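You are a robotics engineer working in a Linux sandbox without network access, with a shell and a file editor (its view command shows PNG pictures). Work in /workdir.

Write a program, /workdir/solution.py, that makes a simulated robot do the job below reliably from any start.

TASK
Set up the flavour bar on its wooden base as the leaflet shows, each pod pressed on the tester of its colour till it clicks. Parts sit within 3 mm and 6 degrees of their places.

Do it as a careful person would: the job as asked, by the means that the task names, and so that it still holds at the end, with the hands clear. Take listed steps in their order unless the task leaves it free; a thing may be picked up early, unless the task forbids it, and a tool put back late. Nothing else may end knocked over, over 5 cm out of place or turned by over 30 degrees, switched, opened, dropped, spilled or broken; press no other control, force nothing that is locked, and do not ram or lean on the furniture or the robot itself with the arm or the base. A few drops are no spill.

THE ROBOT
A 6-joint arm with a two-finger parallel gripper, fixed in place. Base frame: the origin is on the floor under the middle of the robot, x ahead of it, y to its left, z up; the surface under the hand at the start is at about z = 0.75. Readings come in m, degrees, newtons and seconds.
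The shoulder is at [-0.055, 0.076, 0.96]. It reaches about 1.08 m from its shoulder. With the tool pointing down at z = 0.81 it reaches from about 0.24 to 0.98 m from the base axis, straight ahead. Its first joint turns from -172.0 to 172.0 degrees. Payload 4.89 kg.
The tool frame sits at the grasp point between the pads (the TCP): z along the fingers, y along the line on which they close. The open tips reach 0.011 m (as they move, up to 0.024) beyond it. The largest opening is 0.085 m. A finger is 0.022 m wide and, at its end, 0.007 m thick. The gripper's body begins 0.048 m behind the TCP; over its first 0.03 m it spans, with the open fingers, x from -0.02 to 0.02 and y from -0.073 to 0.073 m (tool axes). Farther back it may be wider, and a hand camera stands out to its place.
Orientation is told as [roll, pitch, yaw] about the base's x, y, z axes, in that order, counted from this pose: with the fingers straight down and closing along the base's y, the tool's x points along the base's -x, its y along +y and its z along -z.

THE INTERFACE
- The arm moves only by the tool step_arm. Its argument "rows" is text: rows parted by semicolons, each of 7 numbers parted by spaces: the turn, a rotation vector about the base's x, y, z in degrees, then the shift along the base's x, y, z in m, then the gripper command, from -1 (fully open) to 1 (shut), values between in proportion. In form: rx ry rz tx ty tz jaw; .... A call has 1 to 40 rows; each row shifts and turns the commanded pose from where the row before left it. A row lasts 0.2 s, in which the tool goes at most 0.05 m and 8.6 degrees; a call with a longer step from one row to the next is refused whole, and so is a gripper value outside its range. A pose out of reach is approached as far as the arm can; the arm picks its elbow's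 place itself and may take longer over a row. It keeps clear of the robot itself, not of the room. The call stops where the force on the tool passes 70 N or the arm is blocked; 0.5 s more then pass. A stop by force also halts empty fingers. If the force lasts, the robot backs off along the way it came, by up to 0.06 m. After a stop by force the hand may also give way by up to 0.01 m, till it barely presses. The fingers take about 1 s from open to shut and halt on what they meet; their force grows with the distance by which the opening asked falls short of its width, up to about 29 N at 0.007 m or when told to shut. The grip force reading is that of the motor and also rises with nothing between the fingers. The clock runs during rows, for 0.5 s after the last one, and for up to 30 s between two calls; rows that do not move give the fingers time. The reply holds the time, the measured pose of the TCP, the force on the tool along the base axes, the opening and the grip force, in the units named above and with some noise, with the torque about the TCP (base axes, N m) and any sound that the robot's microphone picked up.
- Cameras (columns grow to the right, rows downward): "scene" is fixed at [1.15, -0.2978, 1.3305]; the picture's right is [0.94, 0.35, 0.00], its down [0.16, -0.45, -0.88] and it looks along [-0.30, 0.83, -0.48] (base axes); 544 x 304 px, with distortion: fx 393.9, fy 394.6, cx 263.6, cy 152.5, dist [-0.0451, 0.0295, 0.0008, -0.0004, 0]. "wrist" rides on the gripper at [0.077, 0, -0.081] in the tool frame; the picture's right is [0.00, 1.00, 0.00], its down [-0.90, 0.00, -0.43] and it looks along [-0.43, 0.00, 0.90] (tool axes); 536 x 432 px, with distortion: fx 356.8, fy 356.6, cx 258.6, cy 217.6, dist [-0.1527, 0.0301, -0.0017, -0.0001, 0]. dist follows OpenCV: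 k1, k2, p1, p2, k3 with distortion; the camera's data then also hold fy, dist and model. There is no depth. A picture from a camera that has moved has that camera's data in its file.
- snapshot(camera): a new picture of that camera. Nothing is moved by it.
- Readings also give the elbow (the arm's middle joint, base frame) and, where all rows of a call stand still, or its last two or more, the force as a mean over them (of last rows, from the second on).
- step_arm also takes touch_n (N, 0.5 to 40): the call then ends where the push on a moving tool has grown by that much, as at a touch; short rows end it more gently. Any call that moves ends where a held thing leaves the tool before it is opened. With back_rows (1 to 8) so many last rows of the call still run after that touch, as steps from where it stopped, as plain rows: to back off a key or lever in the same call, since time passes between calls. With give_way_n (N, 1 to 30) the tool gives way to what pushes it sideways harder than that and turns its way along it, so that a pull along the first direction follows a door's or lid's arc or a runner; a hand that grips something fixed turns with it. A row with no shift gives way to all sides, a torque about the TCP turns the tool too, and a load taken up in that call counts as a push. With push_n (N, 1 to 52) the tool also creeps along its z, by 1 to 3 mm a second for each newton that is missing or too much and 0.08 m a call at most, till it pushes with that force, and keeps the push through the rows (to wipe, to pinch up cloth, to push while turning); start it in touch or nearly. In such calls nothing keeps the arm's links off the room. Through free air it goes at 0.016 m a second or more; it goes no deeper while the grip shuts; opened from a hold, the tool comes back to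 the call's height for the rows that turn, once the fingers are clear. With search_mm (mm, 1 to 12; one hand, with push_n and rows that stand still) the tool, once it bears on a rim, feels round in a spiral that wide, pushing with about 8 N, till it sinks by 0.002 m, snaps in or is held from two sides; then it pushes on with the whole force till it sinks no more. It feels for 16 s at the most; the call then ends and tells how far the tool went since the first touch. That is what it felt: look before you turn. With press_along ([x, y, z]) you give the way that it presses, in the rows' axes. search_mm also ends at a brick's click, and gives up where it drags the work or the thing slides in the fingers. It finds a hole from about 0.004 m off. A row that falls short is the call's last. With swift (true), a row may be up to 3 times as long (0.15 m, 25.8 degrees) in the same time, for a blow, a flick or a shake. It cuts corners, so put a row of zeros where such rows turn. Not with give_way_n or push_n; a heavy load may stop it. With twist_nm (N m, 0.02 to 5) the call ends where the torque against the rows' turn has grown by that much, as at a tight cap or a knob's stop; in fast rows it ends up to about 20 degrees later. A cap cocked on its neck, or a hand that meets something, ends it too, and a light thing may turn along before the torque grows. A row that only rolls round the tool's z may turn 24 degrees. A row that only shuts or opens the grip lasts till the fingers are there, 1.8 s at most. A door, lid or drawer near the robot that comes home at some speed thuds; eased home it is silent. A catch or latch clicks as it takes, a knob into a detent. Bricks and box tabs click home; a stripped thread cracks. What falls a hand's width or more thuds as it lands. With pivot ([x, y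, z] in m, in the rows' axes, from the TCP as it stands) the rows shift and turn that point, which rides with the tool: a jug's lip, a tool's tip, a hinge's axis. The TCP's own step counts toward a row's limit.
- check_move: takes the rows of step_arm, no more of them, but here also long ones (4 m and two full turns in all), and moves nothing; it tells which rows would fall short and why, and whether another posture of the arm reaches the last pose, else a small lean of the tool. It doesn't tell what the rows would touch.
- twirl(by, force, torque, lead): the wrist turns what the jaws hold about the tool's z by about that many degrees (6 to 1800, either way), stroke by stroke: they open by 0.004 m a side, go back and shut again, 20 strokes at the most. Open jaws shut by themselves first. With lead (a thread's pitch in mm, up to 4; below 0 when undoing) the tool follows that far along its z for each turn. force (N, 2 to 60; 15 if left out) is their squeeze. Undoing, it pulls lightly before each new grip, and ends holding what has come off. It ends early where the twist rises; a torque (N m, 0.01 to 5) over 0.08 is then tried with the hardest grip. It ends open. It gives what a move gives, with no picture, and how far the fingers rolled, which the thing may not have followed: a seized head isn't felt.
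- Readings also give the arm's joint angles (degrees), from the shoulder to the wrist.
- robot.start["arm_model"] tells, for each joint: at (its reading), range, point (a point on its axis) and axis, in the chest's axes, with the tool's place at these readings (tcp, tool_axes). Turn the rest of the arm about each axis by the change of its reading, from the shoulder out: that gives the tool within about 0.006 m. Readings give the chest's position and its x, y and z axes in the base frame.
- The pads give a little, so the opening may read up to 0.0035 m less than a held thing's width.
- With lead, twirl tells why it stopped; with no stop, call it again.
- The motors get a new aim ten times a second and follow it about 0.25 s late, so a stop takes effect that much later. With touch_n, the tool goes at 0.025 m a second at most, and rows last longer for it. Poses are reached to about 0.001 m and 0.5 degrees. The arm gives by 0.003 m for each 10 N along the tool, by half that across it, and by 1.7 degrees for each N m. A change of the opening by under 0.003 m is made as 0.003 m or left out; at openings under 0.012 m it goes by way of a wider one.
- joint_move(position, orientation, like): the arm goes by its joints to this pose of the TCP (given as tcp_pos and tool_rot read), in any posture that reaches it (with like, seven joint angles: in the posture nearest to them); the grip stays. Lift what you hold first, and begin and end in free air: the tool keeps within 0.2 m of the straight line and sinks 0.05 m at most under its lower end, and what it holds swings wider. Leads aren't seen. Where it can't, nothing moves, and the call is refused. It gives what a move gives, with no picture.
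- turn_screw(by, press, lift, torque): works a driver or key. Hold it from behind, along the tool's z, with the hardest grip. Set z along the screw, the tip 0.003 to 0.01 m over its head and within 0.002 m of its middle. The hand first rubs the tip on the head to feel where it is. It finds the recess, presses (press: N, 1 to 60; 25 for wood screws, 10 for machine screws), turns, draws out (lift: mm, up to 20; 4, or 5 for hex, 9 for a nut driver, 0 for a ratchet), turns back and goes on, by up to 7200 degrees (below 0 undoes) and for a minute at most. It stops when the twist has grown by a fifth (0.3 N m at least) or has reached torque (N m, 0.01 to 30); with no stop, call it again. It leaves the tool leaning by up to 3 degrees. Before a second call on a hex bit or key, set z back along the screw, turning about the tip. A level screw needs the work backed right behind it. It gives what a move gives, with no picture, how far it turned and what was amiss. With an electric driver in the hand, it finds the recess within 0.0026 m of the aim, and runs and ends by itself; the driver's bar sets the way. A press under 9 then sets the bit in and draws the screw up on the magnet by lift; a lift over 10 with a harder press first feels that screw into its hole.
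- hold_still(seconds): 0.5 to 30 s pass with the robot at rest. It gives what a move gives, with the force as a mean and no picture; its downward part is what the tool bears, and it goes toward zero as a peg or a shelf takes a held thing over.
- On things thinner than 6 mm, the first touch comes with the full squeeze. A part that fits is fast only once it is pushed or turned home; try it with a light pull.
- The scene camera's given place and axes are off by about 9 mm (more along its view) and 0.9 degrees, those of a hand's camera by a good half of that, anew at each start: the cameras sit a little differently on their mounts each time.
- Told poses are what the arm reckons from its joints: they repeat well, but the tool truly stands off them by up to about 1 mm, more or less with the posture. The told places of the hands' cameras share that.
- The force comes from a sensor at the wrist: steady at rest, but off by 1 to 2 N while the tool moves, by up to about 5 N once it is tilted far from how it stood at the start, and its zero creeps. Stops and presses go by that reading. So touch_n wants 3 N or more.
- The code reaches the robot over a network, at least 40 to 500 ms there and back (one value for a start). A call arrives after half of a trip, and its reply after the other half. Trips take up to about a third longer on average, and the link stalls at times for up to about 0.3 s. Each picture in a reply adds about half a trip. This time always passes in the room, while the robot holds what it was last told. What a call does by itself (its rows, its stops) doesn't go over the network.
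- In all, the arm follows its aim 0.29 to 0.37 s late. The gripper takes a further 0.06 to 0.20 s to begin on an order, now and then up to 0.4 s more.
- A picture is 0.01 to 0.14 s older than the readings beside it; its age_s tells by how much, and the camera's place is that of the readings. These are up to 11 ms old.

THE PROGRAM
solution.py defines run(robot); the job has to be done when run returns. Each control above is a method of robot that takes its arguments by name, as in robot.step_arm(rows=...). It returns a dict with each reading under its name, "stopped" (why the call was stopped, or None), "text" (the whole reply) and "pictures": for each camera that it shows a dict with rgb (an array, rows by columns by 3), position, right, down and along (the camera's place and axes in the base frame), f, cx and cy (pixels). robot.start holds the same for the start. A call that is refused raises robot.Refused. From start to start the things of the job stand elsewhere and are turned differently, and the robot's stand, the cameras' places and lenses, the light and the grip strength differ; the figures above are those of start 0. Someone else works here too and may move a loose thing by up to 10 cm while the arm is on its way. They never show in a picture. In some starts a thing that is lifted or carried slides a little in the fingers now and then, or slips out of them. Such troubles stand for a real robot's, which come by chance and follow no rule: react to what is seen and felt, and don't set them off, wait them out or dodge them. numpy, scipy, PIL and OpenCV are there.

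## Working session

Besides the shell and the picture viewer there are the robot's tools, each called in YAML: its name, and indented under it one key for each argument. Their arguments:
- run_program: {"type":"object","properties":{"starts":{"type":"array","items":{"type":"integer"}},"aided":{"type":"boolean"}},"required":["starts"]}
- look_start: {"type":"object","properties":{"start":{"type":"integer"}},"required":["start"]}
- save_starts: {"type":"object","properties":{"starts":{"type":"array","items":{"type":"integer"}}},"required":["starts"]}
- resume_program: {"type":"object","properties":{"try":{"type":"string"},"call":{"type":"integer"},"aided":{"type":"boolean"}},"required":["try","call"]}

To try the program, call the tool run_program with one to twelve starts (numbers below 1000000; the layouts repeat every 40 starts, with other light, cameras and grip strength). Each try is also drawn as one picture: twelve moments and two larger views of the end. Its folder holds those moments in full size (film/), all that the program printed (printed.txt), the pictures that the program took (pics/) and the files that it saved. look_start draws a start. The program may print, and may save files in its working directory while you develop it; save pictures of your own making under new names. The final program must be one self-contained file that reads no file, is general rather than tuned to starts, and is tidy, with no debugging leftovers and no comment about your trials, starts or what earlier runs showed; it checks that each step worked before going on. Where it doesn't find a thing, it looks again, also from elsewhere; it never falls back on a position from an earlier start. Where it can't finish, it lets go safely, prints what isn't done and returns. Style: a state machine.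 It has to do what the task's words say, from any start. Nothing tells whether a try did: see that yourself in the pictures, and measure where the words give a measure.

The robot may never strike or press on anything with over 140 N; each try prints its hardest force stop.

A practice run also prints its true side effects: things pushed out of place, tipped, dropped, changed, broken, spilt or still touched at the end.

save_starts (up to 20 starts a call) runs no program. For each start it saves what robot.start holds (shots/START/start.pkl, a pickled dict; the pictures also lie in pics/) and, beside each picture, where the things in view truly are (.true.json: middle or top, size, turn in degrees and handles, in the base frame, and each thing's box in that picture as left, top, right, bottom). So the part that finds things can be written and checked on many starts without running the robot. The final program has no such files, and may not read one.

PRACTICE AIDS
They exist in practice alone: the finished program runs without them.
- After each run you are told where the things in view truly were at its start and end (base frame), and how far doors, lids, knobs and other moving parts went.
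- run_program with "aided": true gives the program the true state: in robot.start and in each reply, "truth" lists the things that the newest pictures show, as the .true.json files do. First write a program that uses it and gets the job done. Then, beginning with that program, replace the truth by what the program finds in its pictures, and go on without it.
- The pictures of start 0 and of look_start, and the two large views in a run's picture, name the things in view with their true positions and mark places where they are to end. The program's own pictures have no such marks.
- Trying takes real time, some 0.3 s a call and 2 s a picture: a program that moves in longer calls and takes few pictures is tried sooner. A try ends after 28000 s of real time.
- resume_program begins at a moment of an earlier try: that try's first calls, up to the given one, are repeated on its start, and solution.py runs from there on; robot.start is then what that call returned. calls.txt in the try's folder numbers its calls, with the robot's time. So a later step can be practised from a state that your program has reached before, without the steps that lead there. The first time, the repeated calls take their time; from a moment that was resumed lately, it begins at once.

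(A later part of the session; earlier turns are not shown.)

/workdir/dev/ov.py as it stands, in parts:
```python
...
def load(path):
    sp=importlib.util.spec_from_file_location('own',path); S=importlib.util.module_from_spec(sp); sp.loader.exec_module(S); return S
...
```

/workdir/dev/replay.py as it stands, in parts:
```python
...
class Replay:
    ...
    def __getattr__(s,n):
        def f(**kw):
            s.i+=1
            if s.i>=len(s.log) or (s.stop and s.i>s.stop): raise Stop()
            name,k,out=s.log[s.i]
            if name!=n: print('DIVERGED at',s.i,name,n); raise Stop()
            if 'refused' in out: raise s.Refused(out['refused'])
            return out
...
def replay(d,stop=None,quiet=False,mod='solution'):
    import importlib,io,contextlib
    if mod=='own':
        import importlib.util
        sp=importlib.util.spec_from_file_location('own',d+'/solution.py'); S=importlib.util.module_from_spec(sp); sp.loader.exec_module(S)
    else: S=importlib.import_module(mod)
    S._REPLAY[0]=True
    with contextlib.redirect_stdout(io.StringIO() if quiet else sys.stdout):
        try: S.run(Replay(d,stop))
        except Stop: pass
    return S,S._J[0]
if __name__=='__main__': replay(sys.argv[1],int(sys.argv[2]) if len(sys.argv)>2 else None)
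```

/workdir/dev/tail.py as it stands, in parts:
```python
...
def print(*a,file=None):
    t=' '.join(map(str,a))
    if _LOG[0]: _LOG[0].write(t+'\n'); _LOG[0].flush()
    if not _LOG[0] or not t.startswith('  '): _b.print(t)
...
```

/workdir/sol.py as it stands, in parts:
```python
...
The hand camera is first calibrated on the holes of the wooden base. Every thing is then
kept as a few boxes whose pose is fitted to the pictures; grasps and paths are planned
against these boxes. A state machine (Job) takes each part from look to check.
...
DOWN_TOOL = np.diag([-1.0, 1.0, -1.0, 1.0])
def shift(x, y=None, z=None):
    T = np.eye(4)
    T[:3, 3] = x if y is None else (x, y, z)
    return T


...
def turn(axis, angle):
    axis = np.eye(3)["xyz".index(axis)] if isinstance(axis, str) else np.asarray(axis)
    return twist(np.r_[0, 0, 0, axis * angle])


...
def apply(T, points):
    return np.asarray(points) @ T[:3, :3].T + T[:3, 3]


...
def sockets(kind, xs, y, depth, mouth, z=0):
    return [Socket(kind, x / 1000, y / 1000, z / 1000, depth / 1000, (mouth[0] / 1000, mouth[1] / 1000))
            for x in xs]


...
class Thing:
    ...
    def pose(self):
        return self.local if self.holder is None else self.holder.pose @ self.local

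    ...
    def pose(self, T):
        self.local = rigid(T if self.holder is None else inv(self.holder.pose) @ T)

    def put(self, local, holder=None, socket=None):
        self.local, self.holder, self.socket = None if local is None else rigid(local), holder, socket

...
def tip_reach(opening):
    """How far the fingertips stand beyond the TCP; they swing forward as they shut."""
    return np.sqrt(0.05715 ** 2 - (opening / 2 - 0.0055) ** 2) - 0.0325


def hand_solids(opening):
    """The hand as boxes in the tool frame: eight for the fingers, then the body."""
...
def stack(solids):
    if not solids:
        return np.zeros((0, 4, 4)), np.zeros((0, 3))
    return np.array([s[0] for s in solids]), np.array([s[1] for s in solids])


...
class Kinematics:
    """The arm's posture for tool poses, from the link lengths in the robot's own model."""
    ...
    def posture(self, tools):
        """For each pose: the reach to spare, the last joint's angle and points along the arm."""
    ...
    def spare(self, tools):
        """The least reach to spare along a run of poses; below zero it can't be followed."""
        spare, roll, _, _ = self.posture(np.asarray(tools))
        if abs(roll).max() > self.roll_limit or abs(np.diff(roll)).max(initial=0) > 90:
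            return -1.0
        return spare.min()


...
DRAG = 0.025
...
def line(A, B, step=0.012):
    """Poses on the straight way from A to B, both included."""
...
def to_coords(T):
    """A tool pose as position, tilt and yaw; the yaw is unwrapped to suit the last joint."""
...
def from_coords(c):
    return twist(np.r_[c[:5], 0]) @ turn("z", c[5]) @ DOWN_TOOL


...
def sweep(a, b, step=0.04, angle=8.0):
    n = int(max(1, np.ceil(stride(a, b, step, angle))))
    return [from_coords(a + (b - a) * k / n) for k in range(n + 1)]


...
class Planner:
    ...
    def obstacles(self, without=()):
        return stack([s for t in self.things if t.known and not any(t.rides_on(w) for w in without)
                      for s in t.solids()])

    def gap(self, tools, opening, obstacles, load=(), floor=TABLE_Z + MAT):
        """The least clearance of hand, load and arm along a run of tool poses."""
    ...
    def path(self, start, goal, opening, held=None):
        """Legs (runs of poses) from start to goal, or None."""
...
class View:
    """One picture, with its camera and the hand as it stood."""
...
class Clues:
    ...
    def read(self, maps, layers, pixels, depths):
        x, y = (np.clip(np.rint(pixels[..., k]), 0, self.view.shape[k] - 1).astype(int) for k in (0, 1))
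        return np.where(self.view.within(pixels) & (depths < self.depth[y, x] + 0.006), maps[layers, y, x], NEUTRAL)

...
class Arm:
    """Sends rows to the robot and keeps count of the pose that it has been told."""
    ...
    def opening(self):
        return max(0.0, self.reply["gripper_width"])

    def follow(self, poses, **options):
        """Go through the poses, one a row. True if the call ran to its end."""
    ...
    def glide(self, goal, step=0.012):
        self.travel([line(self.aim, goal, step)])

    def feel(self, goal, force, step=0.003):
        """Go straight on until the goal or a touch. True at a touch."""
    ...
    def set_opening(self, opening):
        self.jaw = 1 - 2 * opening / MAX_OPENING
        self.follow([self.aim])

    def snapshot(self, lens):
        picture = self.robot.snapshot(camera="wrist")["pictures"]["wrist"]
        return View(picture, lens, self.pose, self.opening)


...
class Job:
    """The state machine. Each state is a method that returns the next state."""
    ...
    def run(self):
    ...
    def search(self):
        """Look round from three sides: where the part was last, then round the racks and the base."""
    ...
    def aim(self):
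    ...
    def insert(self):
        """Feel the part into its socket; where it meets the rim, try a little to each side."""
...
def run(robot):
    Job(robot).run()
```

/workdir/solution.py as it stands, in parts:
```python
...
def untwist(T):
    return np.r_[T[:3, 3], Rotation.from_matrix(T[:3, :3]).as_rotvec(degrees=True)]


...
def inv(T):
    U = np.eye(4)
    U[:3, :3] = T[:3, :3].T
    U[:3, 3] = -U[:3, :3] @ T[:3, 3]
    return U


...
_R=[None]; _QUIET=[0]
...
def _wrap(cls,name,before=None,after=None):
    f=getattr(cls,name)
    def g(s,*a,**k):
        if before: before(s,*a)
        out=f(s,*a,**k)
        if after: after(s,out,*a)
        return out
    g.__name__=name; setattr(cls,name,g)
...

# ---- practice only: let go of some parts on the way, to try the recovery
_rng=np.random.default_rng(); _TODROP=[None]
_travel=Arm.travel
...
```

```bash
cd /workdir; t(){ awk -v a=$2 -v b=$3 '{if(match($0,/^  \[[0-9]+\]/)){c=substr($0,4,RLENGTH-4)+0} if(c>=a&&c<=b)print}' runs/$1/trace.txt | grep -v "fit base\|rack  " | cut -c1-${4:-150}; }; declare -f t > dev/t.sh; t 015_start7 485 512; echo; t 015_start5 649 662 260; echo; t 015_start9 756 803 | grep -v "fit [a-z]* p[lo]\|tester"
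```

```text
  [485] INSPECT cherry tester
       fit cherry tester  0.75 n128 [ 0.6 -0.3 -0.   1.5  0.1  0.1]
       fit cherry tester  0.75 n128 [ 0.6 -0.3 -0.   1.5  0.1  0.1]
  [489] CHOOSE_GRASP cherry tester
  [489] CHOOSE_STOP cherry tester
       plan cost 13.2 w13 open25 tilt 1/0 lean 0.0 at [16.5  0.   0. ] goal None 
  [495] APPROACH cherry tester
       fit cherry tester  0.90 n64 [-0.1  0.4  0.3  0.1 -0.1  0.1]
  [498] GRASP cherry tester
       feel 5.0 False left 0.5  F [-0.9, -0.3, 0.4]
       grip 12.9
  [502] CARRY cherry tester
  [502] AIM cherry tester
       fit cherry tester  0.93 n38 [ 0.2 -0.1  0.1  0.   0.  -0.1]
       fit cherry tester  0.93 n38 [ 0.4 -0.2  0.4  0.  -0.7 -0.1]
  [504] LAY cherry tester
       feel 4.0 True left 8.4 short 0.4 of 0.0 F [-1.5, -0.2, 1.4]
  [505] RELEASE cherry tester
  [507] INSPECT vanilla tester
       fit vanilla tester 0.75 n124 [-1.1 -0.8 -1.9 -0.5  1.  -0.4]
       fit vanilla tester 0.76 n124 [-1.1 -0.8 -2.  -0.4  0.9 -0.4]
  [511] CHOOSE_GRASP vanilla tester
       plan cost 6.7 w24 open36 tilt 55/35 lean 0.0 at [  0.  -17.5  34.8] goal base 
  [511] APPROACH vanilla tester
       fit vanilla tester 0.93 n64 [-0.2  0.3 -0.3  0.1  0.   0.1]

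  [649] CHOOSE_GRASP header
       plan cost 9.1 w60 open72 tilt 36/90 lean 0.0 at [-59.3  20.1   0. ] goal base 
  [649] APPROACH header
       fit header         0.92 n40 [-0.4  1.3 -0.4 -0.2 -0.5 -0.1]
  [652] GRASP header
       feel 5.0 False left 0.8  F [-1.6, -0.3, 1.1]
       grip 59.7
  [656] CARRY header
     !![656] out of reach, approached as far as the arm can row 24 (row 24: the arm would meet the robot's body; short by 0.006 m and 3.0 degrees)
header: a pose was out of reach
  [657] RECOVER header
     !![657] out of reach, approached as far as the arm can row 1 (row 1: the arm would meet the robot's body; short by 0.009 m and 0.0 degrees)
  [658] CARRY header
     !![658] out of reach, approached as far as the arm can row 1 (row 1: the arm would meet the robot's body; short by 0.008 m and 4.0 degrees)
header: a pose was out of reach
  [659] RECOVER header
     !![659] out of reach, approached as far as the arm can row 1 (row 1: the arm would meet the robot's body; short by 0.01 m and 0.0 degrees)
  [660] CARRY header
     !![660] out of reach, approached as far as the arm can row 1 (row 1: the arm would meet the robot's body; short by 0.008 m and 4.0 degrees)
header: a pose was out of reach
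  [661] RECOVER header
     !![661] out of reach, approached as far as the arm can row 1 (row 1: the arm would meet the robot's body; short by 0.01 m and 0.0 degrees)
  [662] CARRY header
  [662] AIM header
       fit header         0.92 n29 [-0.4  0.4 -0.2 -0.1 -0.2  0. ]
       fit header         1.00 n30 [-0.9  0.7  0.8 -0.1 -0.5 -0. ]

  [756] CHOOSE_GRASP header
       plan cost 14.0 w60 open66 tilt 7/87 lean 0.0 at [-25.5  18.1   0. ] goal base flip
  [756] APPROACH header
       fit header         0.87 n65 [-0.  -1.  -1.1  0.2 -0.9  0.3]
  [759] GRASP header
       feel 5.0 False left 1.0  F [-0.6, -1.6, -0.1]
       grip 60.1
  [763] CARRY header
header: there is no free way
  [763] RECOVER header
  [764] CARRY header
header: there is no free way
  [764] RECOVER header
  [765] CARRY header
header: there is no free way
  [765] RECOVER header
  [765] CARRY header
  [765] AIM header
       fit header         0.78 n43 [ 0.1 -0.6  0.3  0.1  0.3  0.1]
       fit header         0.88 n42 [-1.9 -0.2  1.6  0.   0.3  0.2]
       fit header         0.88 n42 [ 0.2 -0.1  0.2  0.   0.3  0. ]
       fit header         0.89 n45 [ 1.1 -0.1  0.4  0.  -0.3  0.2]
  [769] LAY header
       feel 4.0 True left 7.3 short -0.7 of 0.0 F [-0.5, -1.0, 0.0]
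  [770] RELEASE header
  [772] INSPECT header
       fit header         0.93 n192 [ 2.2  1.3  1.4 -0.1  0.7 -0.6]
       fit header         0.93 n192 [ 2.2  1.3  1.4 -0.1  0.7 -0.6]
  [776] CHOOSE_GRASP header
       plan cost 14.0 w60 open66 tilt 6/87 lean 0.0 at [-25.5  18.1   0. ] goal base flip
  [776] APPROACH header
       fit header         0.89 n65 [-0.1 -0.8 -1.   0.3 -0.6  0.4]
  [779] GRASP header
       feel 5.0 False left 0.6  F [-0.3, -1.3, 0.2]
       grip 60.1
  [783] CARRY header
header: there is no free way
  [783] RECOVER header
  [784] CARRY header
header: there is no free way
  [784] RECOVER header
  [785] CARRY header
       fit header         0.57 n42 [-0.   0.2 -0.  -0.   0.  -0. ]
       fit header         0.65 n42 [-0.2  0.2 -0.6 -0.  -0.2 -0. ]
  [789] AIM header
       fit header         0.68 n43 [ 0.1  0.3  0.  -0.   0.2 -0. ]
       fit header         0.72 n43 [ 0.7  0.3  0.1 -0.   0.1 -0. ]
       fit post           0.00 n0 [ 0. -0.  0. -0. -0. -0.]
       fit post           0.00 n0 [ 0. -0.  0. -0.  0.  0.]
  [791] INSERT header
       feel 4.0 False left 0.5 short 0.1 of 16.0 F [-1.4, -6.4, -3.2]
  [793] RELEASE header
  [795] CHECK header
       fit header         0.92 n43 [ 0.4 -0.3  1.3  0.6 -0.   0.5]
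  [796] JUDGE header
  [796] REVIEW 
       fit header         0.68 n64 [ 0.  -0.1  0.3  0.1 -0.1  0.1]
       fit post           0.83 n43 [ 0.2 -0.1 -0.1 -0.   0.2 -0.1]
       fit post           0.86 n55 [-1.1  0.2  0.4  0.  -0.8  0.2]
  [802] REVIEW 
  [802] RETIRE 
Not done: menthol plate
calls 804 pics 244 cpu 251 clock 1701.8
```

```bash
cd /workdir; export OMP_NUM_THREADS=1; . dev/t.sh; t 015_start7 522 540 | head -60; python3 - <<'E'
import pickle
log=pickle.load(open('runs/015_start5/rec.pkl','rb'))
for i in (656,657,658): o=log[i][2]; print(o['joint angles'],o['tcp_pos'],o['tool_rot'])
log=pickle.load(open('runs/015_start9/rec.pkl','rb'))
for i in (785,786,789,792): o=log[i][2]; print(o.get('joint angles'),o.get('tcp_pos'),o.get('tool_rot'))
import glob,numpy as np
Q=np.array([o['joint angles'] for d in glob.glob('runs/014*') for n,k,o in pickle.load(open(d+'/rec.pkl','rb')) if 'joint angles' in o]); print(Q.min(0),Q.max(0))
print(log[0][2]['arm_model']['range'])
E
```

```text
  [522] INSERT vanilla tester
       feel 4.0 True left 6.3 short 0.3 of 17.0 F [-1.7, 0.3, 1.1]
  [524] RELEASE vanilla tester
  [526] CHECK vanilla tester
       fit vanilla tester 0.92 n66 [-0.1 -0.6  0.5  0.2  0.  -0. ]
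  [527] JUDGE vanilla tester
  [527] INSPECT cherry tester
cherry tester: there is no free way
  [527] RECOVER cherry tester
  [527] INSPECT cherry tester
cherry tester: there is no free way
  [527] RECOVER cherry tester
  [527] INSPECT cherry tester
cherry tester: there is no free way
  [527] RECOVER cherry tester
  [527] INSPECT cherry tester
cherry tester: there is no free way
  [527] RECOVER cherry tester
  [527] INSPECT cherry tester
cherry tester: there is no free way
  [527] RECOVER cherry tester
  [527] INSPECT cherry tester
cherry tester: there is no free way
  [527] RECOVER cherry tester
  [527] INSPECT cherry tester
cherry tester: there is no free way
  [527] RECOVER cherry tester
  [527] LOCATE tobacco pod
       fit tobacco pod    0.93 n42 [-0.   0.1  0.   0.1 -0.1 -0.1]
  [529] CHOOSE_GRASP tobacco pod
       plan cost 1.0 w24 open36 tilt 0/1 lean 0.0 at [ 0.   0.  17.3] goal tobacco tester flip
  [529] APPROACH tobacco pod
       fit tobacco pod    1.00 n35 [ 0.   0.3 -0.   0.3 -0.1  0. ]
  [532] GRASP tobacco pod
       feel 5.0 False left 0.9  F [-0.8, -0.2, 0.4]
       grip 24.2
  [536] CARRY tobacco pod
     ## INJECTED DROP tobacco pod 8 10
     !![538] heard=thud stopped=None
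       grip 0.0
tobacco pod: it has slipped out of the fingers
[39.0, 48.9, 0.0, 55.6, 33.2, 153.0, 75.9] [0.5992, 0.3315, 1.0114] [-81.6, -2.7, 12.8]
[39.0, 48.9, 0.0, 55.5, 33.1, 152.9, 75.9] [0.5991, 0.3314, 1.0121] [-81.6, -2.6, 12.8]
[39.0, 48.9, 0.0, 55.5, 33.1, 152.9, 75.9] [0.5991, 0.3314, 1.0121] [-81.6, -2.6, 12.8]
[4.1, 69.3, 0.0, 17.4, 2.5, 32.1, -85.7] [0.7051, 0.3856, 1.021] [86.9, -0.6, 36.1]
None None None
[4.1, 71.5, 0.0, 23.0, 10.3, 32.7, -85.7] [0.7083, 0.3849, 0.9516] [86.9, -0.6, 36.6]
[3.9, 72.1, 0.0, 25.6, 13.5, 32.8, -85.7] [0.7077, 0.3827, 0.9257] [86.9, -0.6, 36.6]
[  -3.5   -9.8    0.     1.4   46.4   43.7 -133.4] [ 66.4  79.1   0.  120.1 181.3 156.4 125.7]
[[-170.0, 170.0], [-95.0, 112.0], [0.0, 0.0], [2.0, 164.0], [-66.0, 273.0], [-170.0, 170.0], [-175.0, 175.0]]
```

```bash
cd /workdir; export OMP_NUM_THREADS=1; cat > dev/state.py <<'E'
"""state(run,call): a Job of the present sol.py with the world as that run's own program knew it just before that call"""
from replay import *
import importlib.util,io,contextlib,os,numpy as np
def dump(d):
    f=d+'/states.pkl'
    if os.path.exists(f): return pickle.load(open(f,'rb'))
    src=open(d+'/solution.py').read(); inj='practice only: let go' in src
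    S=type(sys)('own'); exec(src,S.__dict__); S._REPLAY[0]=True; R=Replay(d); out=[]
    if inj:
        import re
        drops=[(int(m[1])) for m in re.finditer(r'\[(\d+)\] CARRY [a-z ]+\n\s+## INJECTED',open(d+'/trace.txt').read())]
        def tr(s,legs):
            if R.i+1 in drops and sys._getframe(2).f_code.co_name=='carry':
                i=R.i+1
                while not (R.log[i][2].get('gripper_width',1)<0.001 and R.log[i][1]['rows'].count(';')==0): i+=1
                R.i=i+1; S._R[0].log+=R.log[len(S._R[0].log):i+2]; s.reply=R.log[i+1][2]; s.aim=s.pose; s.jaw=1
            else: S._travel(s,legs)
        S.Arm.travel=tr
    def snap(j,name):
        T=j.scene.things
        out.append(dict(call=R.i+1,state=name,part=T.index(j.part) if j.part else None,aim=j.arm.aim.copy(),reply=j.arm.reply if R.i else None,mount=j.scene.lens.mount.copy(),white=j.scene.lens.white,
            things=[(t.kind,t.flavour,t.local,None if t.holder is None else T.index(t.holder),None if t.socket is None else t.holder.sockets.index(t.socket)) for t in T]))
    for n in S._STATES:
        if hasattr(S.Job,n): S._wrap(S.Job,n,lambda j,n=n:snap(j,n))
    with contextlib.redirect_stdout(io.StringIO()) as o:
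        try: S.run(R)
        except Stop: pass
    if 'DIVERGED' in o.getvalue(): print(d,o.getvalue()[-200:])
    pickle.dump(out,open(f,'wb')); return out
_logs={}
def logof(d):
    if d not in _logs: _logs.clear(); _logs[d]=pickle.load(open(d+'/rec.pkl','rb'))
    return _logs[d]
def job(d,c):
    import sol as S
    class R: start=logof(d)[0][2]
    j=S.Job(R); T=j.scene.things; del T[19:]
    for t,(k,f,local,h,sk) in zip(T,c['things']): t.put(local,None if h is None else T[h],None if sk is None else T[h].sockets[sk])
    j.scene.lens.mount,j.scene.lens.white=c['mount'],c['white']; j.arm.aim=c['aim']; j.arm.reply=c['reply']; j.part=None if c['part'] is None else T[c['part']]
    return j
def state(d,call,name=None): return job(d,next(c for c in dump(d) if c['call']>=call and name in(None,c['state'])))
def views(j,d,call,n):
    import sol as S
    from scipy.spatial.transform import Rotation as Rot
    log=logof(d); out=[]
    for i in [i for i in range(call,len(log)) if log[i][0]=='snapshot'][:n]:
        r=next(log[k][2] for k in range(i,0,-1) if log[k][0]!='snapshot'); T=S.shift(np.array(r['tcp_pos'])); T[:3,:3]=Rot.from_euler('xyz',r['tool_rot'],degrees=True).as_matrix()
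        p=log[i][2]['pictures']['wrist']; v=S.View(p,j.scene.lens,T@S.DOWN_TOOL,max(0,r['gripper_width'])); v.raw=p['rgb']; v.call=i; t=log[i][2].get('truth'); v.truth=t['things'] if isinstance(t,dict) else t; out.append(v)
    return out
if __name__=='__main__':
    for d in sys.argv[1:]: print(d,len(dump(d)),dump(d)[-1]['call'])
E
(python3 dev/state.py runs/015_start{7,5,9} > /tmp/s1.txt 2>&1 &  python3 dev/state.py runs/015_start{3,13,14} > /tmp/s2.txt 2>&1; wait); cat /tmp/s1.txt /tmp/s2.txt
```

```text
Still running in the background as job /tmp/bash_jobs.1000/b2cb9c797a59 (pid 6718).
```

```bash
cd /workdir; cat /tmp/s1.txt /tmp/s2.txt; ls -la runs/015_*/states.pkl; ps aux | grep state.py | head -3
```

```text
-rw-r--r-- 1 agent agent 1283912 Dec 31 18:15 runs/015_start7/states.pkl
agent     6748  0.0  0.0   4324  2660 ?        S    18:18   0:00 grep state.py
```

```bash
cd /workdir; export OMP_NUM_THREADS=1; cat > /tmp/a.py <<'E'
import sys;sys.path.insert(0,'/workdir/dev')
from state import *
from sol import *
np.set_printoptions(suppress=True,precision=3)
j=state('runs/015_start7',527,'inspect'); pl=j.planner; p=j.part; a=j.arm.aim
print(a[:3,3],to_coords(a),pl.kin.spare([a]),pl.kin.posture(a[None])[1],pl.gap([a],j.arm.opening,pl.obstacles()))
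V=list(pl.views(p.pose[:3,3],0.14+p.size.max(),j.arm.opening,None,(25,0),(20,10,0,-10)))
for T in V[:3]: print(to_coords(T),pl.kin.spare([T]),pl.path(a,T,j.arm.opening) is None, [round(pl.kin.spare([X]),3) for X in sweep(to_coords(a),to_coords(T))],[round(pl.gap([X],j.arm.opening,pl.obstacles()),3) for X in sweep(to_coords(a),to_coords(T),0.012,4)][:9])
E
python3 /tmp/a.py
```

```text
[0.768 0.452 0.886] [  0.768   0.452   0.886  20.046  28.013 145.543] 0.001925233003528759 [-135.129] 0.022303641415610635
[  0.568   0.468   0.878 -17.805   9.11   62.904] 0.1319842649890287 True [np.float64(0.002), np.float64(0.013), np.float64(0.023), np.float64(0.033), np.float64(0.043), np.float64(0.053), np.float64(0.062), np.float64(0.07), np.float64(0.079), np.float64(0.087), np.float64(0.095), np.float64(0.102), np.float64(0.109), np.float64(0.115), np.float64(0.121), np.float64(0.127), np.float64(0.132)] [np.float64(0.022), np.float64(0.017), np.float64(0.01), np.float64(0.015), np.float64(0.018), np.float64(0.017), np.float64(0.016), np.float64(0.016), np.float64(0.018)]
[  0.584   0.455   0.878 -12.287  15.781  37.904] 0.12251446146732325 True [np.float64(0.002), np.float64(0.01), np.float64(0.018), np.float64(0.026), np.float64(0.034), np.float64(0.041), np.float64(0.049), np.float64(0.056), np.float64(0.063), np.float64(0.07), np.float64(0.077), np.float64(0.083), np.float64(0.089), np.float64(0.095), np.float64(0.101), np.float64(0.107), np.float64(0.112), np.float64(0.118), np.float64(0.123)] [np.float64(0.022), np.float64(0.016), np.float64(0.008), np.float64(0.01), np.float64(0.016), np.float64(0.017), np.float64(0.016), np.float64(0.015), np.float64(0.015)]
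[ 0.558  0.45   0.884 -8.902  4.555 62.904] 0.19195557946586284 True [np.float64(0.002), np.float64(0.017), np.float64(0.032), np.float64(0.046), np.float64(0.06), np.float64(0.074), np.float64(0.087), np.float64(0.101), np.float64(0.113), np.float64(0.126), np.float64(0.138), np.float64(0.15), np.float64(0.161), np.float64(0.172), np.float64(0.182), np.float64(0.192)] [np.float64(0.022), np.float64(0.015), np.float64(0.008), np.float64(0.015), np.float64(0.019), np.float64(0.019), np.float64(0.018), np.float64(0.018), np.float64(0.02)]
```

```bash
cd /workdir; export OMP_NUM_THREADS=1; cat > /tmp/a.py <<'E'
import re,pickle,numpy as np,sys
def tr(log,rng,name):
    name={'post':'grooved post','header':'header board'}.get(name,name)
    for k in rng:
        t=log[k][2].get('truth'); t=t['things'] if isinstance(t,dict) else t
        c=[x for x in t or [] if x['name']==name]
        if c and log[k][0]=='snapshot': return c[0]
for s in (3,7,13,14):
    d='runs/015_start%d'%s; T=open(d+'/trace.txt').read(); log=pickle.load(open(d+'/rec.pkl','rb'))
    for m in re.finditer(r'\[(\d+)\] DRAG (.*)\n((?:     .*\n)*)',T):
        p=re.search(r'push 5.0 moved (\[.*?\]) F (.*)',m[3]); i=int(m[1])
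        if not p: continue
        a=tr(log,range(i+3,i-9,-1),m[2]); b=tr(log,range(i+6,i+40),m[2]); f=re.search(r'feel.*',m[3])[0]
        print(s,i,m[2],p[1],p[2],'part moved',np.round((np.array(b['centre'])-a['centre'])*1e3),'yaw',a['yaw'],b['yaw'],f[9:24])
E
python3 /tmp/a.py
```

```text
3 110 cherry plate [-22.7  -6.   -0.1] [2.4, -0.2, 5.0] part moved [-23.  -6.   0.] yaw 9.0 8.0 True left 6.0  
3 350 cherry plate [ 20.9 -11.3  -0.1] [-2.3, 1.3, 4.9] part moved [ 22. -11.   0.] yaw 13.0 13.0 True left 6.0  
3 1042 header [-21.4 -12.4  -1.3] [0.5, 3.2, 4.1] part moved [0. 1. 0.] yaw 31.0 32.0 True left 8.1  
3 1081 header [-21.8 -13.   -1.1] [0.3, 2.1, 3.8] part moved [-1.  0.  0.] yaw 32.0 32.0 True left 7.6  
3 1099 header [-20.3 -11.7  -1.1] [-0.1, 2.7, 3.9] part moved [0. 0. 0.] yaw 32.0 31.0 True left 7.6  
7 98 vanilla plate [17.9 17.4  0. ] [-2.2, -1.5, 4.4] part moved [18. 17.  0.] yaw -55.0 35.0 True left 5.2  
7 161 vanilla plate [20.5 11.7 -0.2] [-2.2, -0.9, 5.1] part moved [20. 12.  0.] yaw 35.0 35.0 True left 6.1  
7 232 vanilla plate [11.8 21.6  0.1] [-4.1, -1.9, 6.0] part moved [ -5.  28. -18.] yaw 35.0 -55.0 True left 6.8  
7 250 vanilla plate [ -5.5 -23.4   0.2] [-0.2, 1.8, 5.4] part moved [ -6. -23.   0.] yaw -55.0 -55.0 True left 5.2  
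7 622 menthol pod [-17.7 -17.3  -0.1] [0.7, 1.9, 5.1] part moved [-18. -18.   0.] yaw 7.0 7.0 True left 5.7  
7 993 header [-5.  22.7 -0.1] [-0.1, -3.9, 5.4] part moved [0. 0. 0.] yaw -40.0 -40.0 True left 8.0  
13 415 vanilla tester [-23.2   5.1  -0.2] [1.9, 0.0, 4.8] part moved [0. 0. 0.] yaw -101.0 -101.0 True left 4.3  
13 451 vanilla tester [17.1 18.4  0.1] [-4.3, -0.8, 6.4] part moved [0. 0. 0.] yaw -101.0 -101.0 True left 6.6  
14 307 cherry tester [-22.8  -4.6  -0.1] [1.2, 0.8, 5.7] part moved [-24.  -6.   0.] yaw -33.0 -33.0 True left 5.1  
14 325 cherry tester [-17.3 -18.1  -0.4] [-1.1, 1.9, 3.7] part moved [-13. -15.  -1.] yaw -33.0 -33.0 False left 0.6 
14 343 cherry tester [-12.3 -21.3  -2.4] [-1.8, 0.7, 1.8] part moved [-11. -19.  -2.] yaw -33.0 -33.0 True left 4.4  
14 361 cherry tester [-16.8 -17.5  -0.2] [-0.2, 1.4, 3.6] part moved [-17. -18.   0.] yaw -33.0 -34.0 True left 1.3  
14 477 tobacco pod [-21.5  12.8   0.7] [-1.8, 0.7, 5.8] part moved [-29.  14. -30.] yaw 55.0 -31.0 True left 5.1  
14 489 vanilla pod [  5.9 -22.5  -0. ] [-2.9, 3.6, 5.2] part moved [  5. -23.   0.] yaw -174.0 -174.0 True left 3.7  
14 507 vanilla pod [-16.9 -16.8  -0. ] [1.1, 2.8, 4.9] part moved [-17. -17.   0.] yaw -174.0 -175.0 True left 5.1  
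14 602 tobacco pod [-23.    0.8  -0.2] [1.4, -0.2, 4.4] part moved [-22.   1.   0.] yaw -31.0 -31.0 True left 3.8  
```

```bash
cd /workdir; sed -n 78,83p runs/015_start5/calls.txt | cut -c1-120; cp sol.py solution.py; cat >> solution.py <<'E'


def run(robot):
    np.set_printoptions(suppress=True,precision=1)
    arm=Arm(robot)
    def plate():
        arm.glide(shift(0.40,0.33,0.9)@turn('z',40)@DOWN_TOOL,0.04)
        t=robot.snapshot(camera='wrist')['truth']; t=t['things'] if isinstance(t,dict) else t
        return next(x for x in t if x['name']=='menthol plate')
    def low(T,w):
        B,h=stack(hand_solids(w)[:2]); B=T@B; return (B[:,2,3]-(abs(B[:,2,:3])*h).sum(-1)).min()
    p=plate(); print(p)
    for w in (0.052,):
      arm.set_opening(w)
      for t in (0,15,30,45,55,-30):
        T=shift(0.45,0.24,0.8)@turn('z',30)@turn('y',-t)@DOWN_TOOL; T=shift(0,0,0.75-low(T,w))@T
        arm.glide(shift(0,0,0.03)@T,0.04); arm.glide(shift(0,0,0.008)@T); f0=arm.reply['contact_force'][2]; arm.feel(shift(0,0,-0.012)@T,4.0); out=[]
        for k in range(3):
            out.append((round((low(arm.pose,w)-0.75)*1e3,1),round(arm.reply['contact_force'][2]-f0,1))); arm.follow([shift(0,0,-0.0013)@arm.aim]*3)
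        print('tilt',t,out); arm.glide(shift(0,0,0.04)@T)
    for t,extra in ((45,0.001),(35,0.001),(25,0.001),(20,0),(30,0),(45,0.0025)):
        p=plate(); yaw=(p['yaw']-40+45)%90-45+40; c=np.array(p['centre'])
        wide=0.0398 if abs((p['yaw']-yaw+90)%180-90)>45 else 0.044
        T=turn('z',yaw)@turn('y',-t)@DOWN_TOOL; corner=apply(T,(-0.011*np.sign(T[2,0]),0,tip_reach(wide)))
        T=shift(np.r_[c[:2],0.75]-corner-0.008*apply(turn('z',yaw),(1,0,0)))@T
        arm.set_opening(wide+0.012); arm.glide(shift(0,0,0.03)@T,0.04); arm.glide(shift(0,0,0.008)@T); arm.feel(shift(0,0,-0.008)@T,4.0)
        z=low(arm.pose,wide+0.012)
        if extra: arm.follow([shift(0,0,-extra)@arm.aim]*2)
        arm.set_opening(0.0); g=arm.opening; F=arm.reply['contact_force']; arm.follow(line(arm.aim,shift(0,0,0.02)@arm.aim,0.005)[1:]); g2=arm.opening
        print('grasp',t,extra,'wide',wide,'z %.1f'%((z-0.75)*1e3),'grip %.1f -> %.1f'%(g*1e3,g2*1e3),F,arm.reply['stopped'])
        if g2>0.02: arm.feel(shift(0,0,-0.025)@arm.aim,4.0)
        arm.set_opening(wide+0.012); arm.glide(shift(0,0,0.04)@arm.aim)
    print(plate())
E
```

```text
78 180.6 s step_arm
79 182.3 s step_arm
80 184.3 s step_arm
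81 187.7 s step_arm
82 188.2 s snapshot
83 190.3 s step_arm
```

resume_program:
  try: "015_start5"
  call: 80
  aided: true

```text
start 5: the program crashed; ended at 245 s after 33 calls; force stops 0; side effects: none; picture: runs/016_start5/film.png
truly, at the start (base frame, m): flavour bar base middle [0.669, 0.342, 0.764], turned 49.0 degrees; tobacco plate middle [0.822, 0.199, 0.78], turned -45.0 degrees; tobacco tester middle [0.499, 0.635, 0.796], turned -45.0 degrees; menthol plate middle [0.757, 0.264, 0.78], turned -45.0 degrees; menthol tester middle [0.564, 0.57, 0.796], turned -45.0 degrees; vanilla plate middle [0.854, 0.167, 0.78], turned -45.0 degrees; vanilla tester middle [0.467, 0.668, 0.796], turned -45.0 degrees; cherry plate middle [0.789, 0.232, 0.78], turned -45.0 degrees; cherry tester middle [0.532, 0.602, 0.796], turned -45.0 degrees; grooved post middle [0.81, 0.284, 0.834], turned -45.0 degrees; grooved post middle [0.873, 0.22, 0.834], turned -45.0 degrees; header board middle [0.883, 0.293, 0.788], turned -45.0 degrees; tobacco pod middle [0.583, 0.499, 0.759], turned -103.0 degrees; menthol pod middle [0.484, 0.555, 0.781], turned -45.0 degrees; vanilla pod middle [0.452, 0.588, 0.781], turned -45.0 degrees; cherry pod middle [0.381, 0.585, 0.756], turned 64.0 degrees
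truly, at the end (base frame, m): flavour bar base middle [0.669, 0.342, 0.764], turned 49.0 degrees; tobacco plate middle [0.647, 0.257, 0.784], turned 49.0 degrees; tobacco tester middle [0.499, 0.635, 0.796], turned -45.0 degrees; menthol plate middle [0.413, 0.336, 0.752], turned 129.0 degrees; menthol tester middle [0.564, 0.57, 0.796], turned -45.0 degrees; vanilla plate middle [0.854, 0.167, 0.78], turned -45.0 degrees; vanilla tester middle [0.467, 0.668, 0.796], turned -45.0 degrees; cherry plate middle [0.789, 0.232, 0.78], turned -45.0 degrees; cherry tester middle [0.532, 0.602, 0.796], turned -45.0 degrees; grooved post middle [0.809, 0.283, 0.834], turned -45.0 degrees; grooved post middle [0.873, 0.22, 0.834], turned -45.0 degrees; header board middle [0.883, 0.293, 0.788], turned -45.0 degrees; tobacco pod middle [0.583, 0.499, 0.759], turned -103.0 degrees; menthol pod middle [0.484, 0.555, 0.781], turned -45.0 degrees; vanilla pod middle [0.452, 0.588, 0.781], turned -45.0 degrees; cherry pod middle [0.381, 0.585, 0.756], turned 64.0 degrees
{'name': 'menthol plate', 'centre': [0.413, 0.336, 0.752], 'size': [0.04, 0.004, 0.044], 'yaw': 129.0, 'tilt': 90, 'foot_top_z': [0.75, 0.754]}
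tilt 0 [(np.float64(-0.5), 1.2), (np.float64(-0.6), 3.3), (np.float64(-0.6), 6.1)]
tilt 15 [(np.float64(-0.6), 0.8), (np.float64(-0.7), 2.3), (np.float64(-0.8), 7.4)]
tilt 30 [(np.float64(-1.0), 0.7), (np.float64(-1.1), 2.2), (np.float64(-1.0), 4.9)]
tilt 45 [(np.float64(-1.3), 1.2), (np.float64(-1.3), 2.7), (np.float64(-1.4), 5.4)]
Traceback (most recent call last):
  File "solution.py", line 2054, in run
    arm.glide(shift(0,0,0.03)@T,0.04); arm.glide(shift(0,0,0.008)@T); f0=arm.reply['contact_force'][2]; arm.feel(shift(0,0,-0.012)@T,4.0); out=[]
                                       ~~~~~~~~~^^^^^^^^^^^^^^^^^^^^
  File "solution.py", line 1457, in glide
    self.travel([line(self.aim, goal, step)])
    ~~~~~~~~~~~^^^^^^^^^^^^^^^^^^^^^^^^^^^^^^
  File "solution.py", line 1451, in travel
    raise Trouble(self.reply["stopped"] or "a pose was out of reach")
<run_path>.Trouble: a pose was out of reach
```

```bash
cd /workdir; python3 - <<'E'
s=open('solution.py').read()
s=s.replace("for t in (0,15,30,45,55,-30):","for t in ():").replace("    print(plate())","""    print(plate())
    for r in (0.42,0.5,0.58,0.66,0.74):
      for z in (0.77,0.9,1.02):
        out=[]
        for yaw in (0,90,180):
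          H=shift(*apply(turn('z',35),(r,0,z)))@turn('z',35+yaw*0.95)@DOWN_TOOL
          P=[shift(H[:3,3])@turn(apply(turn('z',35),(0,-1,0)),t)@shift(-H[:3,3])@H for t in range(0,101,5)]
          P=[shift(H[:3,3]-arm.aim[:3,3])@arm.aim]+P; rows=[]; A=arm.aim
          for T in P: rows.append(np.r_[untwist(T@inv(A))[3:],T[:3,3]-A[:3,3],1]); A=T
          rep=robot.check_move(rows=';'.join(' '.join('%.5f'%v for v in x) for x in rows))
          if yaw==0 and z==0.77 and r<0.45: print(rep)
          import re; m=re.search(r'rows? (\\d+)',rep['text']); out.append((int(m[1])-2)*5 if m else None)
        print(r,z,out)
""")
open('solution.py','w').write(s)
E
cat /tmp/s1.txt /tmp/s2.txt
```

```text
(no output)
```

resume_program:
  try: "015_start5"
  call: 80
  aided: true

```text
start 5: the program ran to its end; ended at 356 s after 120 calls; force stops 0; side effects: none; picture: runs/017_start5/film.png
truly, at the start (base frame, m): flavour bar base middle [0.669, 0.342, 0.764], turned 49.0 degrees; tobacco plate middle [0.822, 0.199, 0.78], turned -45.0 degrees; tobacco tester middle [0.499, 0.635, 0.796], turned -45.0 degrees; menthol plate middle [0.757, 0.264, 0.78], turned -45.0 degrees; menthol tester middle [0.564, 0.57, 0.796], turned -45.0 degrees; vanilla plate middle [0.854, 0.167, 0.78], turned -45.0 degrees; vanilla tester middle [0.467, 0.668, 0.796], turned -45.0 degrees; cherry plate middle [0.789, 0.232, 0.78], turned -45.0 degrees; cherry tester middle [0.532, 0.602, 0.796], turned -45.0 degrees; grooved post middle [0.81, 0.284, 0.834], turned -45.0 degrees; grooved post middle [0.873, 0.22, 0.834], turned -45.0 degrees; header board middle [0.883, 0.293, 0.788], turned -45.0 degrees; tobacco pod middle [0.583, 0.499, 0.759], turned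 -103.0 degrees; menthol pod middle [0.484, 0.555, 0.781], turned -45.0 degrees; vanilla pod middle [0.452, 0.588, 0.781], turned -45.0 degrees; cherry pod middle [0.381, 0.585, 0.756], turned 64.0 degrees
truly, at the end (base frame, m): flavour bar base middle [0.669, 0.342, 0.764], turned 49.0 degrees; tobacco plate middle [0.647, 0.257, 0.784], turned 49.0 degrees; tobacco tester middle [0.499, 0.635, 0.796], turned -45.0 degrees; menthol plate middle [0.414, 0.341, 0.752], turned 127.0 degrees; menthol tester middle [0.564, 0.57, 0.796], turned -45.0 degrees; vanilla plate middle [0.854, 0.167, 0.78], turned -45.0 degrees; vanilla tester middle [0.467, 0.668, 0.796], turned -45.0 degrees; cherry plate middle [0.789, 0.232, 0.78], turned -45.0 degrees; cherry tester middle [0.532, 0.602, 0.796], turned -45.0 degrees; grooved post middle [0.809, 0.283, 0.834], turned -45.0 degrees; grooved post middle [0.873, 0.22, 0.834], turned -45.0 degrees; header board middle [0.883, 0.293, 0.788], turned -45.0 degrees; tobacco pod middle [0.583, 0.499, 0.759], turned -103.0 degrees; menthol pod middle [0.484, 0.555, 0.781], turned -45.0 degrees; vanilla pod middle [0.452, 0.588, 0.781], turned -45.0 degrees; cherry pod middle [0.381, 0.585, 0.756], turned 64.0 degrees
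 'centre': [0.647, 0.257, 0.784], 'size': [0.04, 0.004, 0.044], 'yaw': 49.0, 'tilt': 4, 'foot_top_z': [0.762, 0.807]}, {'name': 'tobacco tester', 'centre': [0.499, 0.635, 0.796], 'size': [0.024, 0.013, 0.078], 'yaw': -45.0, 'tilt': 0, 'foot_top_z': [0.757, 0.835]}, {'name': 'menthol plate', 'centre': [0.414, 0.341, 0.752], 'size': [0.04, 0.004, 0.044], 'yaw': 127.0, 'tilt': 90, 'foot_top_z': [0.75, 0.754]}, {'name': 'menthol tester', 'centre': [0.564, 0.57, 0.796], 'size': [0.024, 0.013, 0.078], 'yaw': -45.0, 'tilt': 0, 'foot_top_z': [0.757, 0.835]}, {'name': 'vanilla plate', 'centre': [0.854, 0.167, 0.78], 'size': [0.04, 0.004, 0.044], 'yaw': -45.0, 'tilt': 0, 'foot_top_z': [0.758, 0.802]}, {'name': 'vanilla tester', 'centre': [0.467, 0.668, 0.796], 'size': [0.024, 0.013, 0.078], 'yaw': -45.0, 'tilt': 0, 'foot_top_z': [0.757, 0.835]}, {'name': 'cherry plate', 'centre': [0.789, 0.232, 0.78], 'size': [0.04, 0.004, 0.044], 'yaw': -45.0, 'tilt': 0, 'foot_top_z': [0.758, 0.802]}, {'name': 'cherry tester', 'centre': [0.532, 0.602, 0.796], 'size': [0.024, 0.013, 0.078], 'yaw': -45.0, 'tilt': 0, 'foot_top_z': [0.757, 0.835]}, {'name': 'grooved post', 'centre': [0.809, 0.283, 0.834], 'size': [0.018, 0.014, 0.155], 'yaw': -45.0, 'tilt': 0, 'foot_top_z': [0.757, 0.912]}, {'name': 'grooved post', 'centre': [0.873, 0.22, 0.834], 'size': [0.018, 0.014, 0.155], 'yaw': -45.0, 'tilt': 0, 'foot_top_z': [0.757, 0.912]}, {'name': 'header board', 'centre': [0.883, 0.293, 0.788], 'size': [0.17, 0.004, 0.06], 'yaw': -45.0, 'tilt': 0, 'foot_top_z': [0.758, 0.818]}, {'name': 'tobacco pod', 'centre': [0.583, 0.499, 0.759], 'size': [0.024, 0.013, 0.035], 'yaw': -103.0, 'tilt': 90, 'foot_top_z': [0.753, 0.766]}, {'name': 'menthol pod', 'centre': [0.484, 0.555, 0.781], 'size': [0.024, 0.013, 0.035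], 'yaw': -45.0, 'tilt': 0, 'foot_top_z': [0.763, 0.798]}, {'name': 'vanilla pod', 'centre': [0.452, 0.588, 0.781], 'size': [0.024, 0.013, 0.035], 'yaw': -45.0, 'tilt': 0, 'foot_top_z': [0.763, 0.798]}, {'name': 'cherry pod', 'centre': [0.381, 0.585, 0.756], 'size': [0.024, 0.013, 0.035], 'yaw': 64.0, 'tilt': 90, 'foot_top_z': [0.75, 0.763]}], 'pictures': {}}
0.42 0.77 [30, 30, 0]
0.42 0.9 [40, 35, 0]
0.42 1.02 [55, 55, 0]
0.5 0.77 [55, 55, 0]
0.5 0.9 [75, 75, 0]
0.5 1.02 [90, 90, 0]
0.58 0.77 [75, 75, 0]
0.58 0.9 [85, 85, 0]
0.58 1.02 [100, 100, 0]
0.66 0.77 [90, 90, 0]
0.66 0.9 [95, 95, 0]
0.66 1.02 [None, None, 0]
0.74 0.77 [100, 100, 0]
0.74 0.9 [None, None, 0]
0.74 1.02 [None, None, 0]
```

```bash
cd /workdir; grep -v "^{'name" runs/017_start5/printed.txt | cut -c1-700 | head -9; cat /tmp/s1.txt /tmp/s2.txt
```

```text
grasp 45 0.001 wide 0.0398 z -1.1 grip 39.9 -> 39.9 [-3.3, 3.0, 4.8] None
grasp 35 0.001 wide 0.0398 z -1.0 grip 39.9 -> 39.9 [-3.1, 3.2, 7.9] None
grasp 25 0.001 wide 0.0398 z -0.9 grip 39.9 -> 39.9 [-2.1, 1.9, 8.0] None
grasp 20 0 wide 0.0398 z -0.7 grip 39.9 -> 39.9 [-2.8, 0.5, 7.4] None
grasp 30 0 wide 0.0398 z -0.9 grip 39.9 -> 39.9 [-1.7, 2.7, 5.1] None
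grasp 45 0.0025 wide 0.0398 z -1.1 grip 39.9 -> 39.9 [-3.5, 1.9, 9.2] None
{'stopped': None, 'text': "would fall short: row 8, 9, 10, 11, 12, 13, 14, 15, 16, 17, 18, 19, 20, 21, 22 (row 8: the arm would meet the robot's body; short by 0.0 m and 8.0 degrees; no clear posture reaches the last pose from here; it does with the tool turned by [5.0, -10.0, 10.0] degrees about the base axes)", 'would fall short': "row 8, 9, 10, 11, 12, 13, 14, 15, 16, 17, 18, 19, 20, 21, 22 (row 8: the arm would meet the robot's body; short by 0.0 m and 8.0 degrees; no clear posture reaches the last pose from here; it does with the tool turned by [5.0, -10.0, 10.0] degrees about the base axes)", 'truth': [{'name': 'flavour bar base', 'centre': [0.669, 0.342, 0.764], 'size': [0.23, 0.11, 0
0.42 0.77 [30, 30, 0]
0.42 0.9 [40, 35, 0]
runs/015_start7 383 1041
runs/015_start5 276 695
runs/015_start9 329 802
```

```bash
cd /workdir; cp sol.py solution.py; cat >> solution.py <<'E'


def run(robot):
    import re,pickle
    arm=Arm(robot); kin=Kinematics(robot.start); rng=np.random.default_rng(); out=[]
    while len(out)<350:
        b=rng.uniform(5,65); r=rng.uniform(0.38,0.85); z=rng.uniform(0.77,1.05); t=rng.uniform(30,95); a=rng.uniform(-130,130); yaw=rng.uniform(-165,165)
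        ax=apply(turn('z',b+a),(0,-1,0))*t
        c=np.r_[apply(turn('z',b),(r,0,z)),ax[:2],b-8+yaw]; n=np.r_[apply(turn('z',b),(0.65,0,1.0)),0,0,b-8+yaw]
        P=[from_coords(to_coords(arm.aim)*(1-k)+n*k) for k in (0.33,0.66)]+[from_coords(n+(c-n)*k/36) for k in range(37)]
        sp,roll,ch,rad=kin.posture(np.array(P)); ok=(sp>0.002)&(abs(roll)<kin.roll_limit)&((ch[...,2]-rad).min(1)>0.8)
        P=P[:int(np.argmin(ok))] if not ok.all() else P
        if len(P)<20: continue
        rows=[]; A=arm.aim
        for T in P: rows.append(np.r_[untwist(T@inv(A))[3:],T[:3,3]-A[:3,3],0.3]); A=T
        try: rep=robot.check_move(rows=';'.join(' '.join('%.5f'%v for v in x) for x in rows))
        except robot.Refused as e: continue
        out.append((np.array(P),rep['text'][:260]))
    pickle.dump((robot.start,out),open('checks.pkl','wb'))
E
```

```text
(no output)
```

run_program:
  starts: [5,9]
  aided: true

```text
start 5: the program ran to its end; ended at 176 s after 350 calls; force stops 0; side effects: none; picture: runs/018_start5/film.png
truly, at the start (base frame, m): flavour bar base middle [0.669, 0.342, 0.764], turned 49.0 degrees; tobacco plate middle [0.822, 0.199, 0.78], turned -45.0 degrees; tobacco tester middle [0.499, 0.635, 0.796], turned -45.0 degrees; menthol plate middle [0.757, 0.264, 0.78], turned -45.0 degrees; menthol tester middle [0.564, 0.57, 0.796], turned -45.0 degrees; vanilla plate middle [0.854, 0.167, 0.78], turned -45.0 degrees; vanilla tester middle [0.467, 0.668, 0.796], turned -45.0 degrees; cherry plate middle [0.789, 0.232, 0.78], turned -45.0 degrees; cherry tester middle [0.532, 0.602, 0.796], turned -45.0 degrees; grooved post middle [0.81, 0.284, 0.834], turned -45.0 degrees; grooved post middle [0.873, 0.22, 0.834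], turned -45.0 degrees; header board middle [0.883, 0.293, 0.788], turned -45.0 degrees; tobacco pod middle [0.583, 0.499, 0.759], turned -103.0 degrees; menthol pod middle [0.484, 0.555, 0.781], turned -45.0 degrees; vanilla pod middle [0.452, 0.588, 0.781], turned -45.0 degrees; cherry pod middle [0.381, 0.585, 0.756], turned 64.0 degrees
truly, at the end (base frame, m): flavour bar base middle [0.669, 0.342, 0.764], turned 49.0 degrees; tobacco plate middle [0.822, 0.199, 0.78], turned -45.0 degrees; tobacco tester middle [0.499, 0.635, 0.796], turned -45.0 degrees; menthol plate middle [0.757, 0.264, 0.78], turned -45.0 degrees; menthol tester middle [0.564, 0.57, 0.796], turned -45.0 degrees; vanilla plate middle [0.854, 0.167, 0.78], turned -45.0 degrees; vanilla tester middle [0.467, 0.668, 0.796], turned -45.0 degrees; cherry plate middle [0.789, 0.232, 0.78], turned -45.0 degrees; cherry tester middle [0.532, 0.602, 0.796], turned -45.0 degrees; grooved post middle [0.81, 0.284, 0.834], turned -45.0 degrees; grooved post middle [0.873, 0.22, 0.834], turned -45.0 degrees; header board middle [0.883, 0.293, 0.788], turned -45.0 degrees; tobacco pod middle [0.583, 0.499, 0.759], turned -103.0 degrees; menthol pod middle [0.484, 0.555, 0.781], turned -45.0 degrees; vanilla pod middle [0.452, 0.588, 0.781], turned -45.0 degrees; cherry pod middle [0.381, 0.585, 0.756], turned 64.0 degrees

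start 9: the program ran to its end; ended at 63 s after 350 calls; force stops 0; side effects: none; picture: runs/018_start9/film.png
truly, at the start (base frame, m): flavour bar base middle [0.703, 0.349, 0.764], turned 31.0 degrees; tobacco plate middle [0.857, 0.164, 0.78], turned -45.0 degrees; tobacco tester middle [0.525, 0.601, 0.796], turned -33.0 degrees; menthol plate middle [0.792, 0.229, 0.78], turned -45.0 degrees; menthol tester middle [0.602, 0.551, 0.796], turned -33.0 degrees; vanilla plate middle [0.89, 0.132, 0.78], turned -45.0 degrees; vanilla tester middle [0.487, 0.626, 0.796], turned -33.0 degrees; cherry plate middle [0.824, 0.197, 0.78], turned -45.0 degrees; cherry tester middle [0.564, 0.576, 0.796], turned -33.0 degrees; grooved post middle [0.845, 0.248, 0.834], turned -45.0 degrees; grooved post middle [0.909, 0.185, 0.834], turned -45.0 degrees; header board middle [0.919, 0.258, 0.788], turned -45.0 degrees; tobacco pod middle [0.482, 0.496, 0.756], turned 50.0 degrees; menthol pod middle [0.527, 0.52, 0.781], turned -33.0 degrees; vanilla pod middle [0.601, 0.462, 0.759], turned 40.0 degrees; cherry pod middle [0.418, 0.609, 0.759], turned 54.0 degrees
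truly, at the end (base frame, m): flavour bar base middle [0.703, 0.349, 0.764], turned 31.0 degrees; tobacco plate middle [0.857, 0.164, 0.78], turned -45.0 degrees; tobacco tester middle [0.525, 0.601, 0.796], turned -33.0 degrees; menthol plate middle [0.792, 0.229, 0.78], turned -45.0 degrees; menthol tester middle [0.602, 0.551, 0.796], turned -33.0 degrees; vanilla plate middle [0.89, 0.132, 0.78], turned -45.0 degrees; vanilla tester middle [0.487, 0.626, 0.796], turned -33.0 degrees; cherry plate middle [0.824, 0.197, 0.78], turned -45.0 degrees; cherry tester middle [0.564, 0.576, 0.796], turned -33.0 degrees; grooved post middle [0.845, 0.248, 0.834], turned -45.0 degrees; grooved post middle [0.909, 0.185, 0.834], turned -45.0 degrees; header board middle [0.919, 0.258, 0.788], turned -45.0 degrees; tobacco pod middle [0.482, 0.496, 0.756], turned 50.0 degrees; menthol pod middle [0.527, 0.52, 0.781], turned -33.0 degrees; vanilla pod middle [0.601, 0.462, 0.759], turned 40.0 degrees; cherry pod middle [0.418, 0.609, 0.759], turned 54.0 degrees
```

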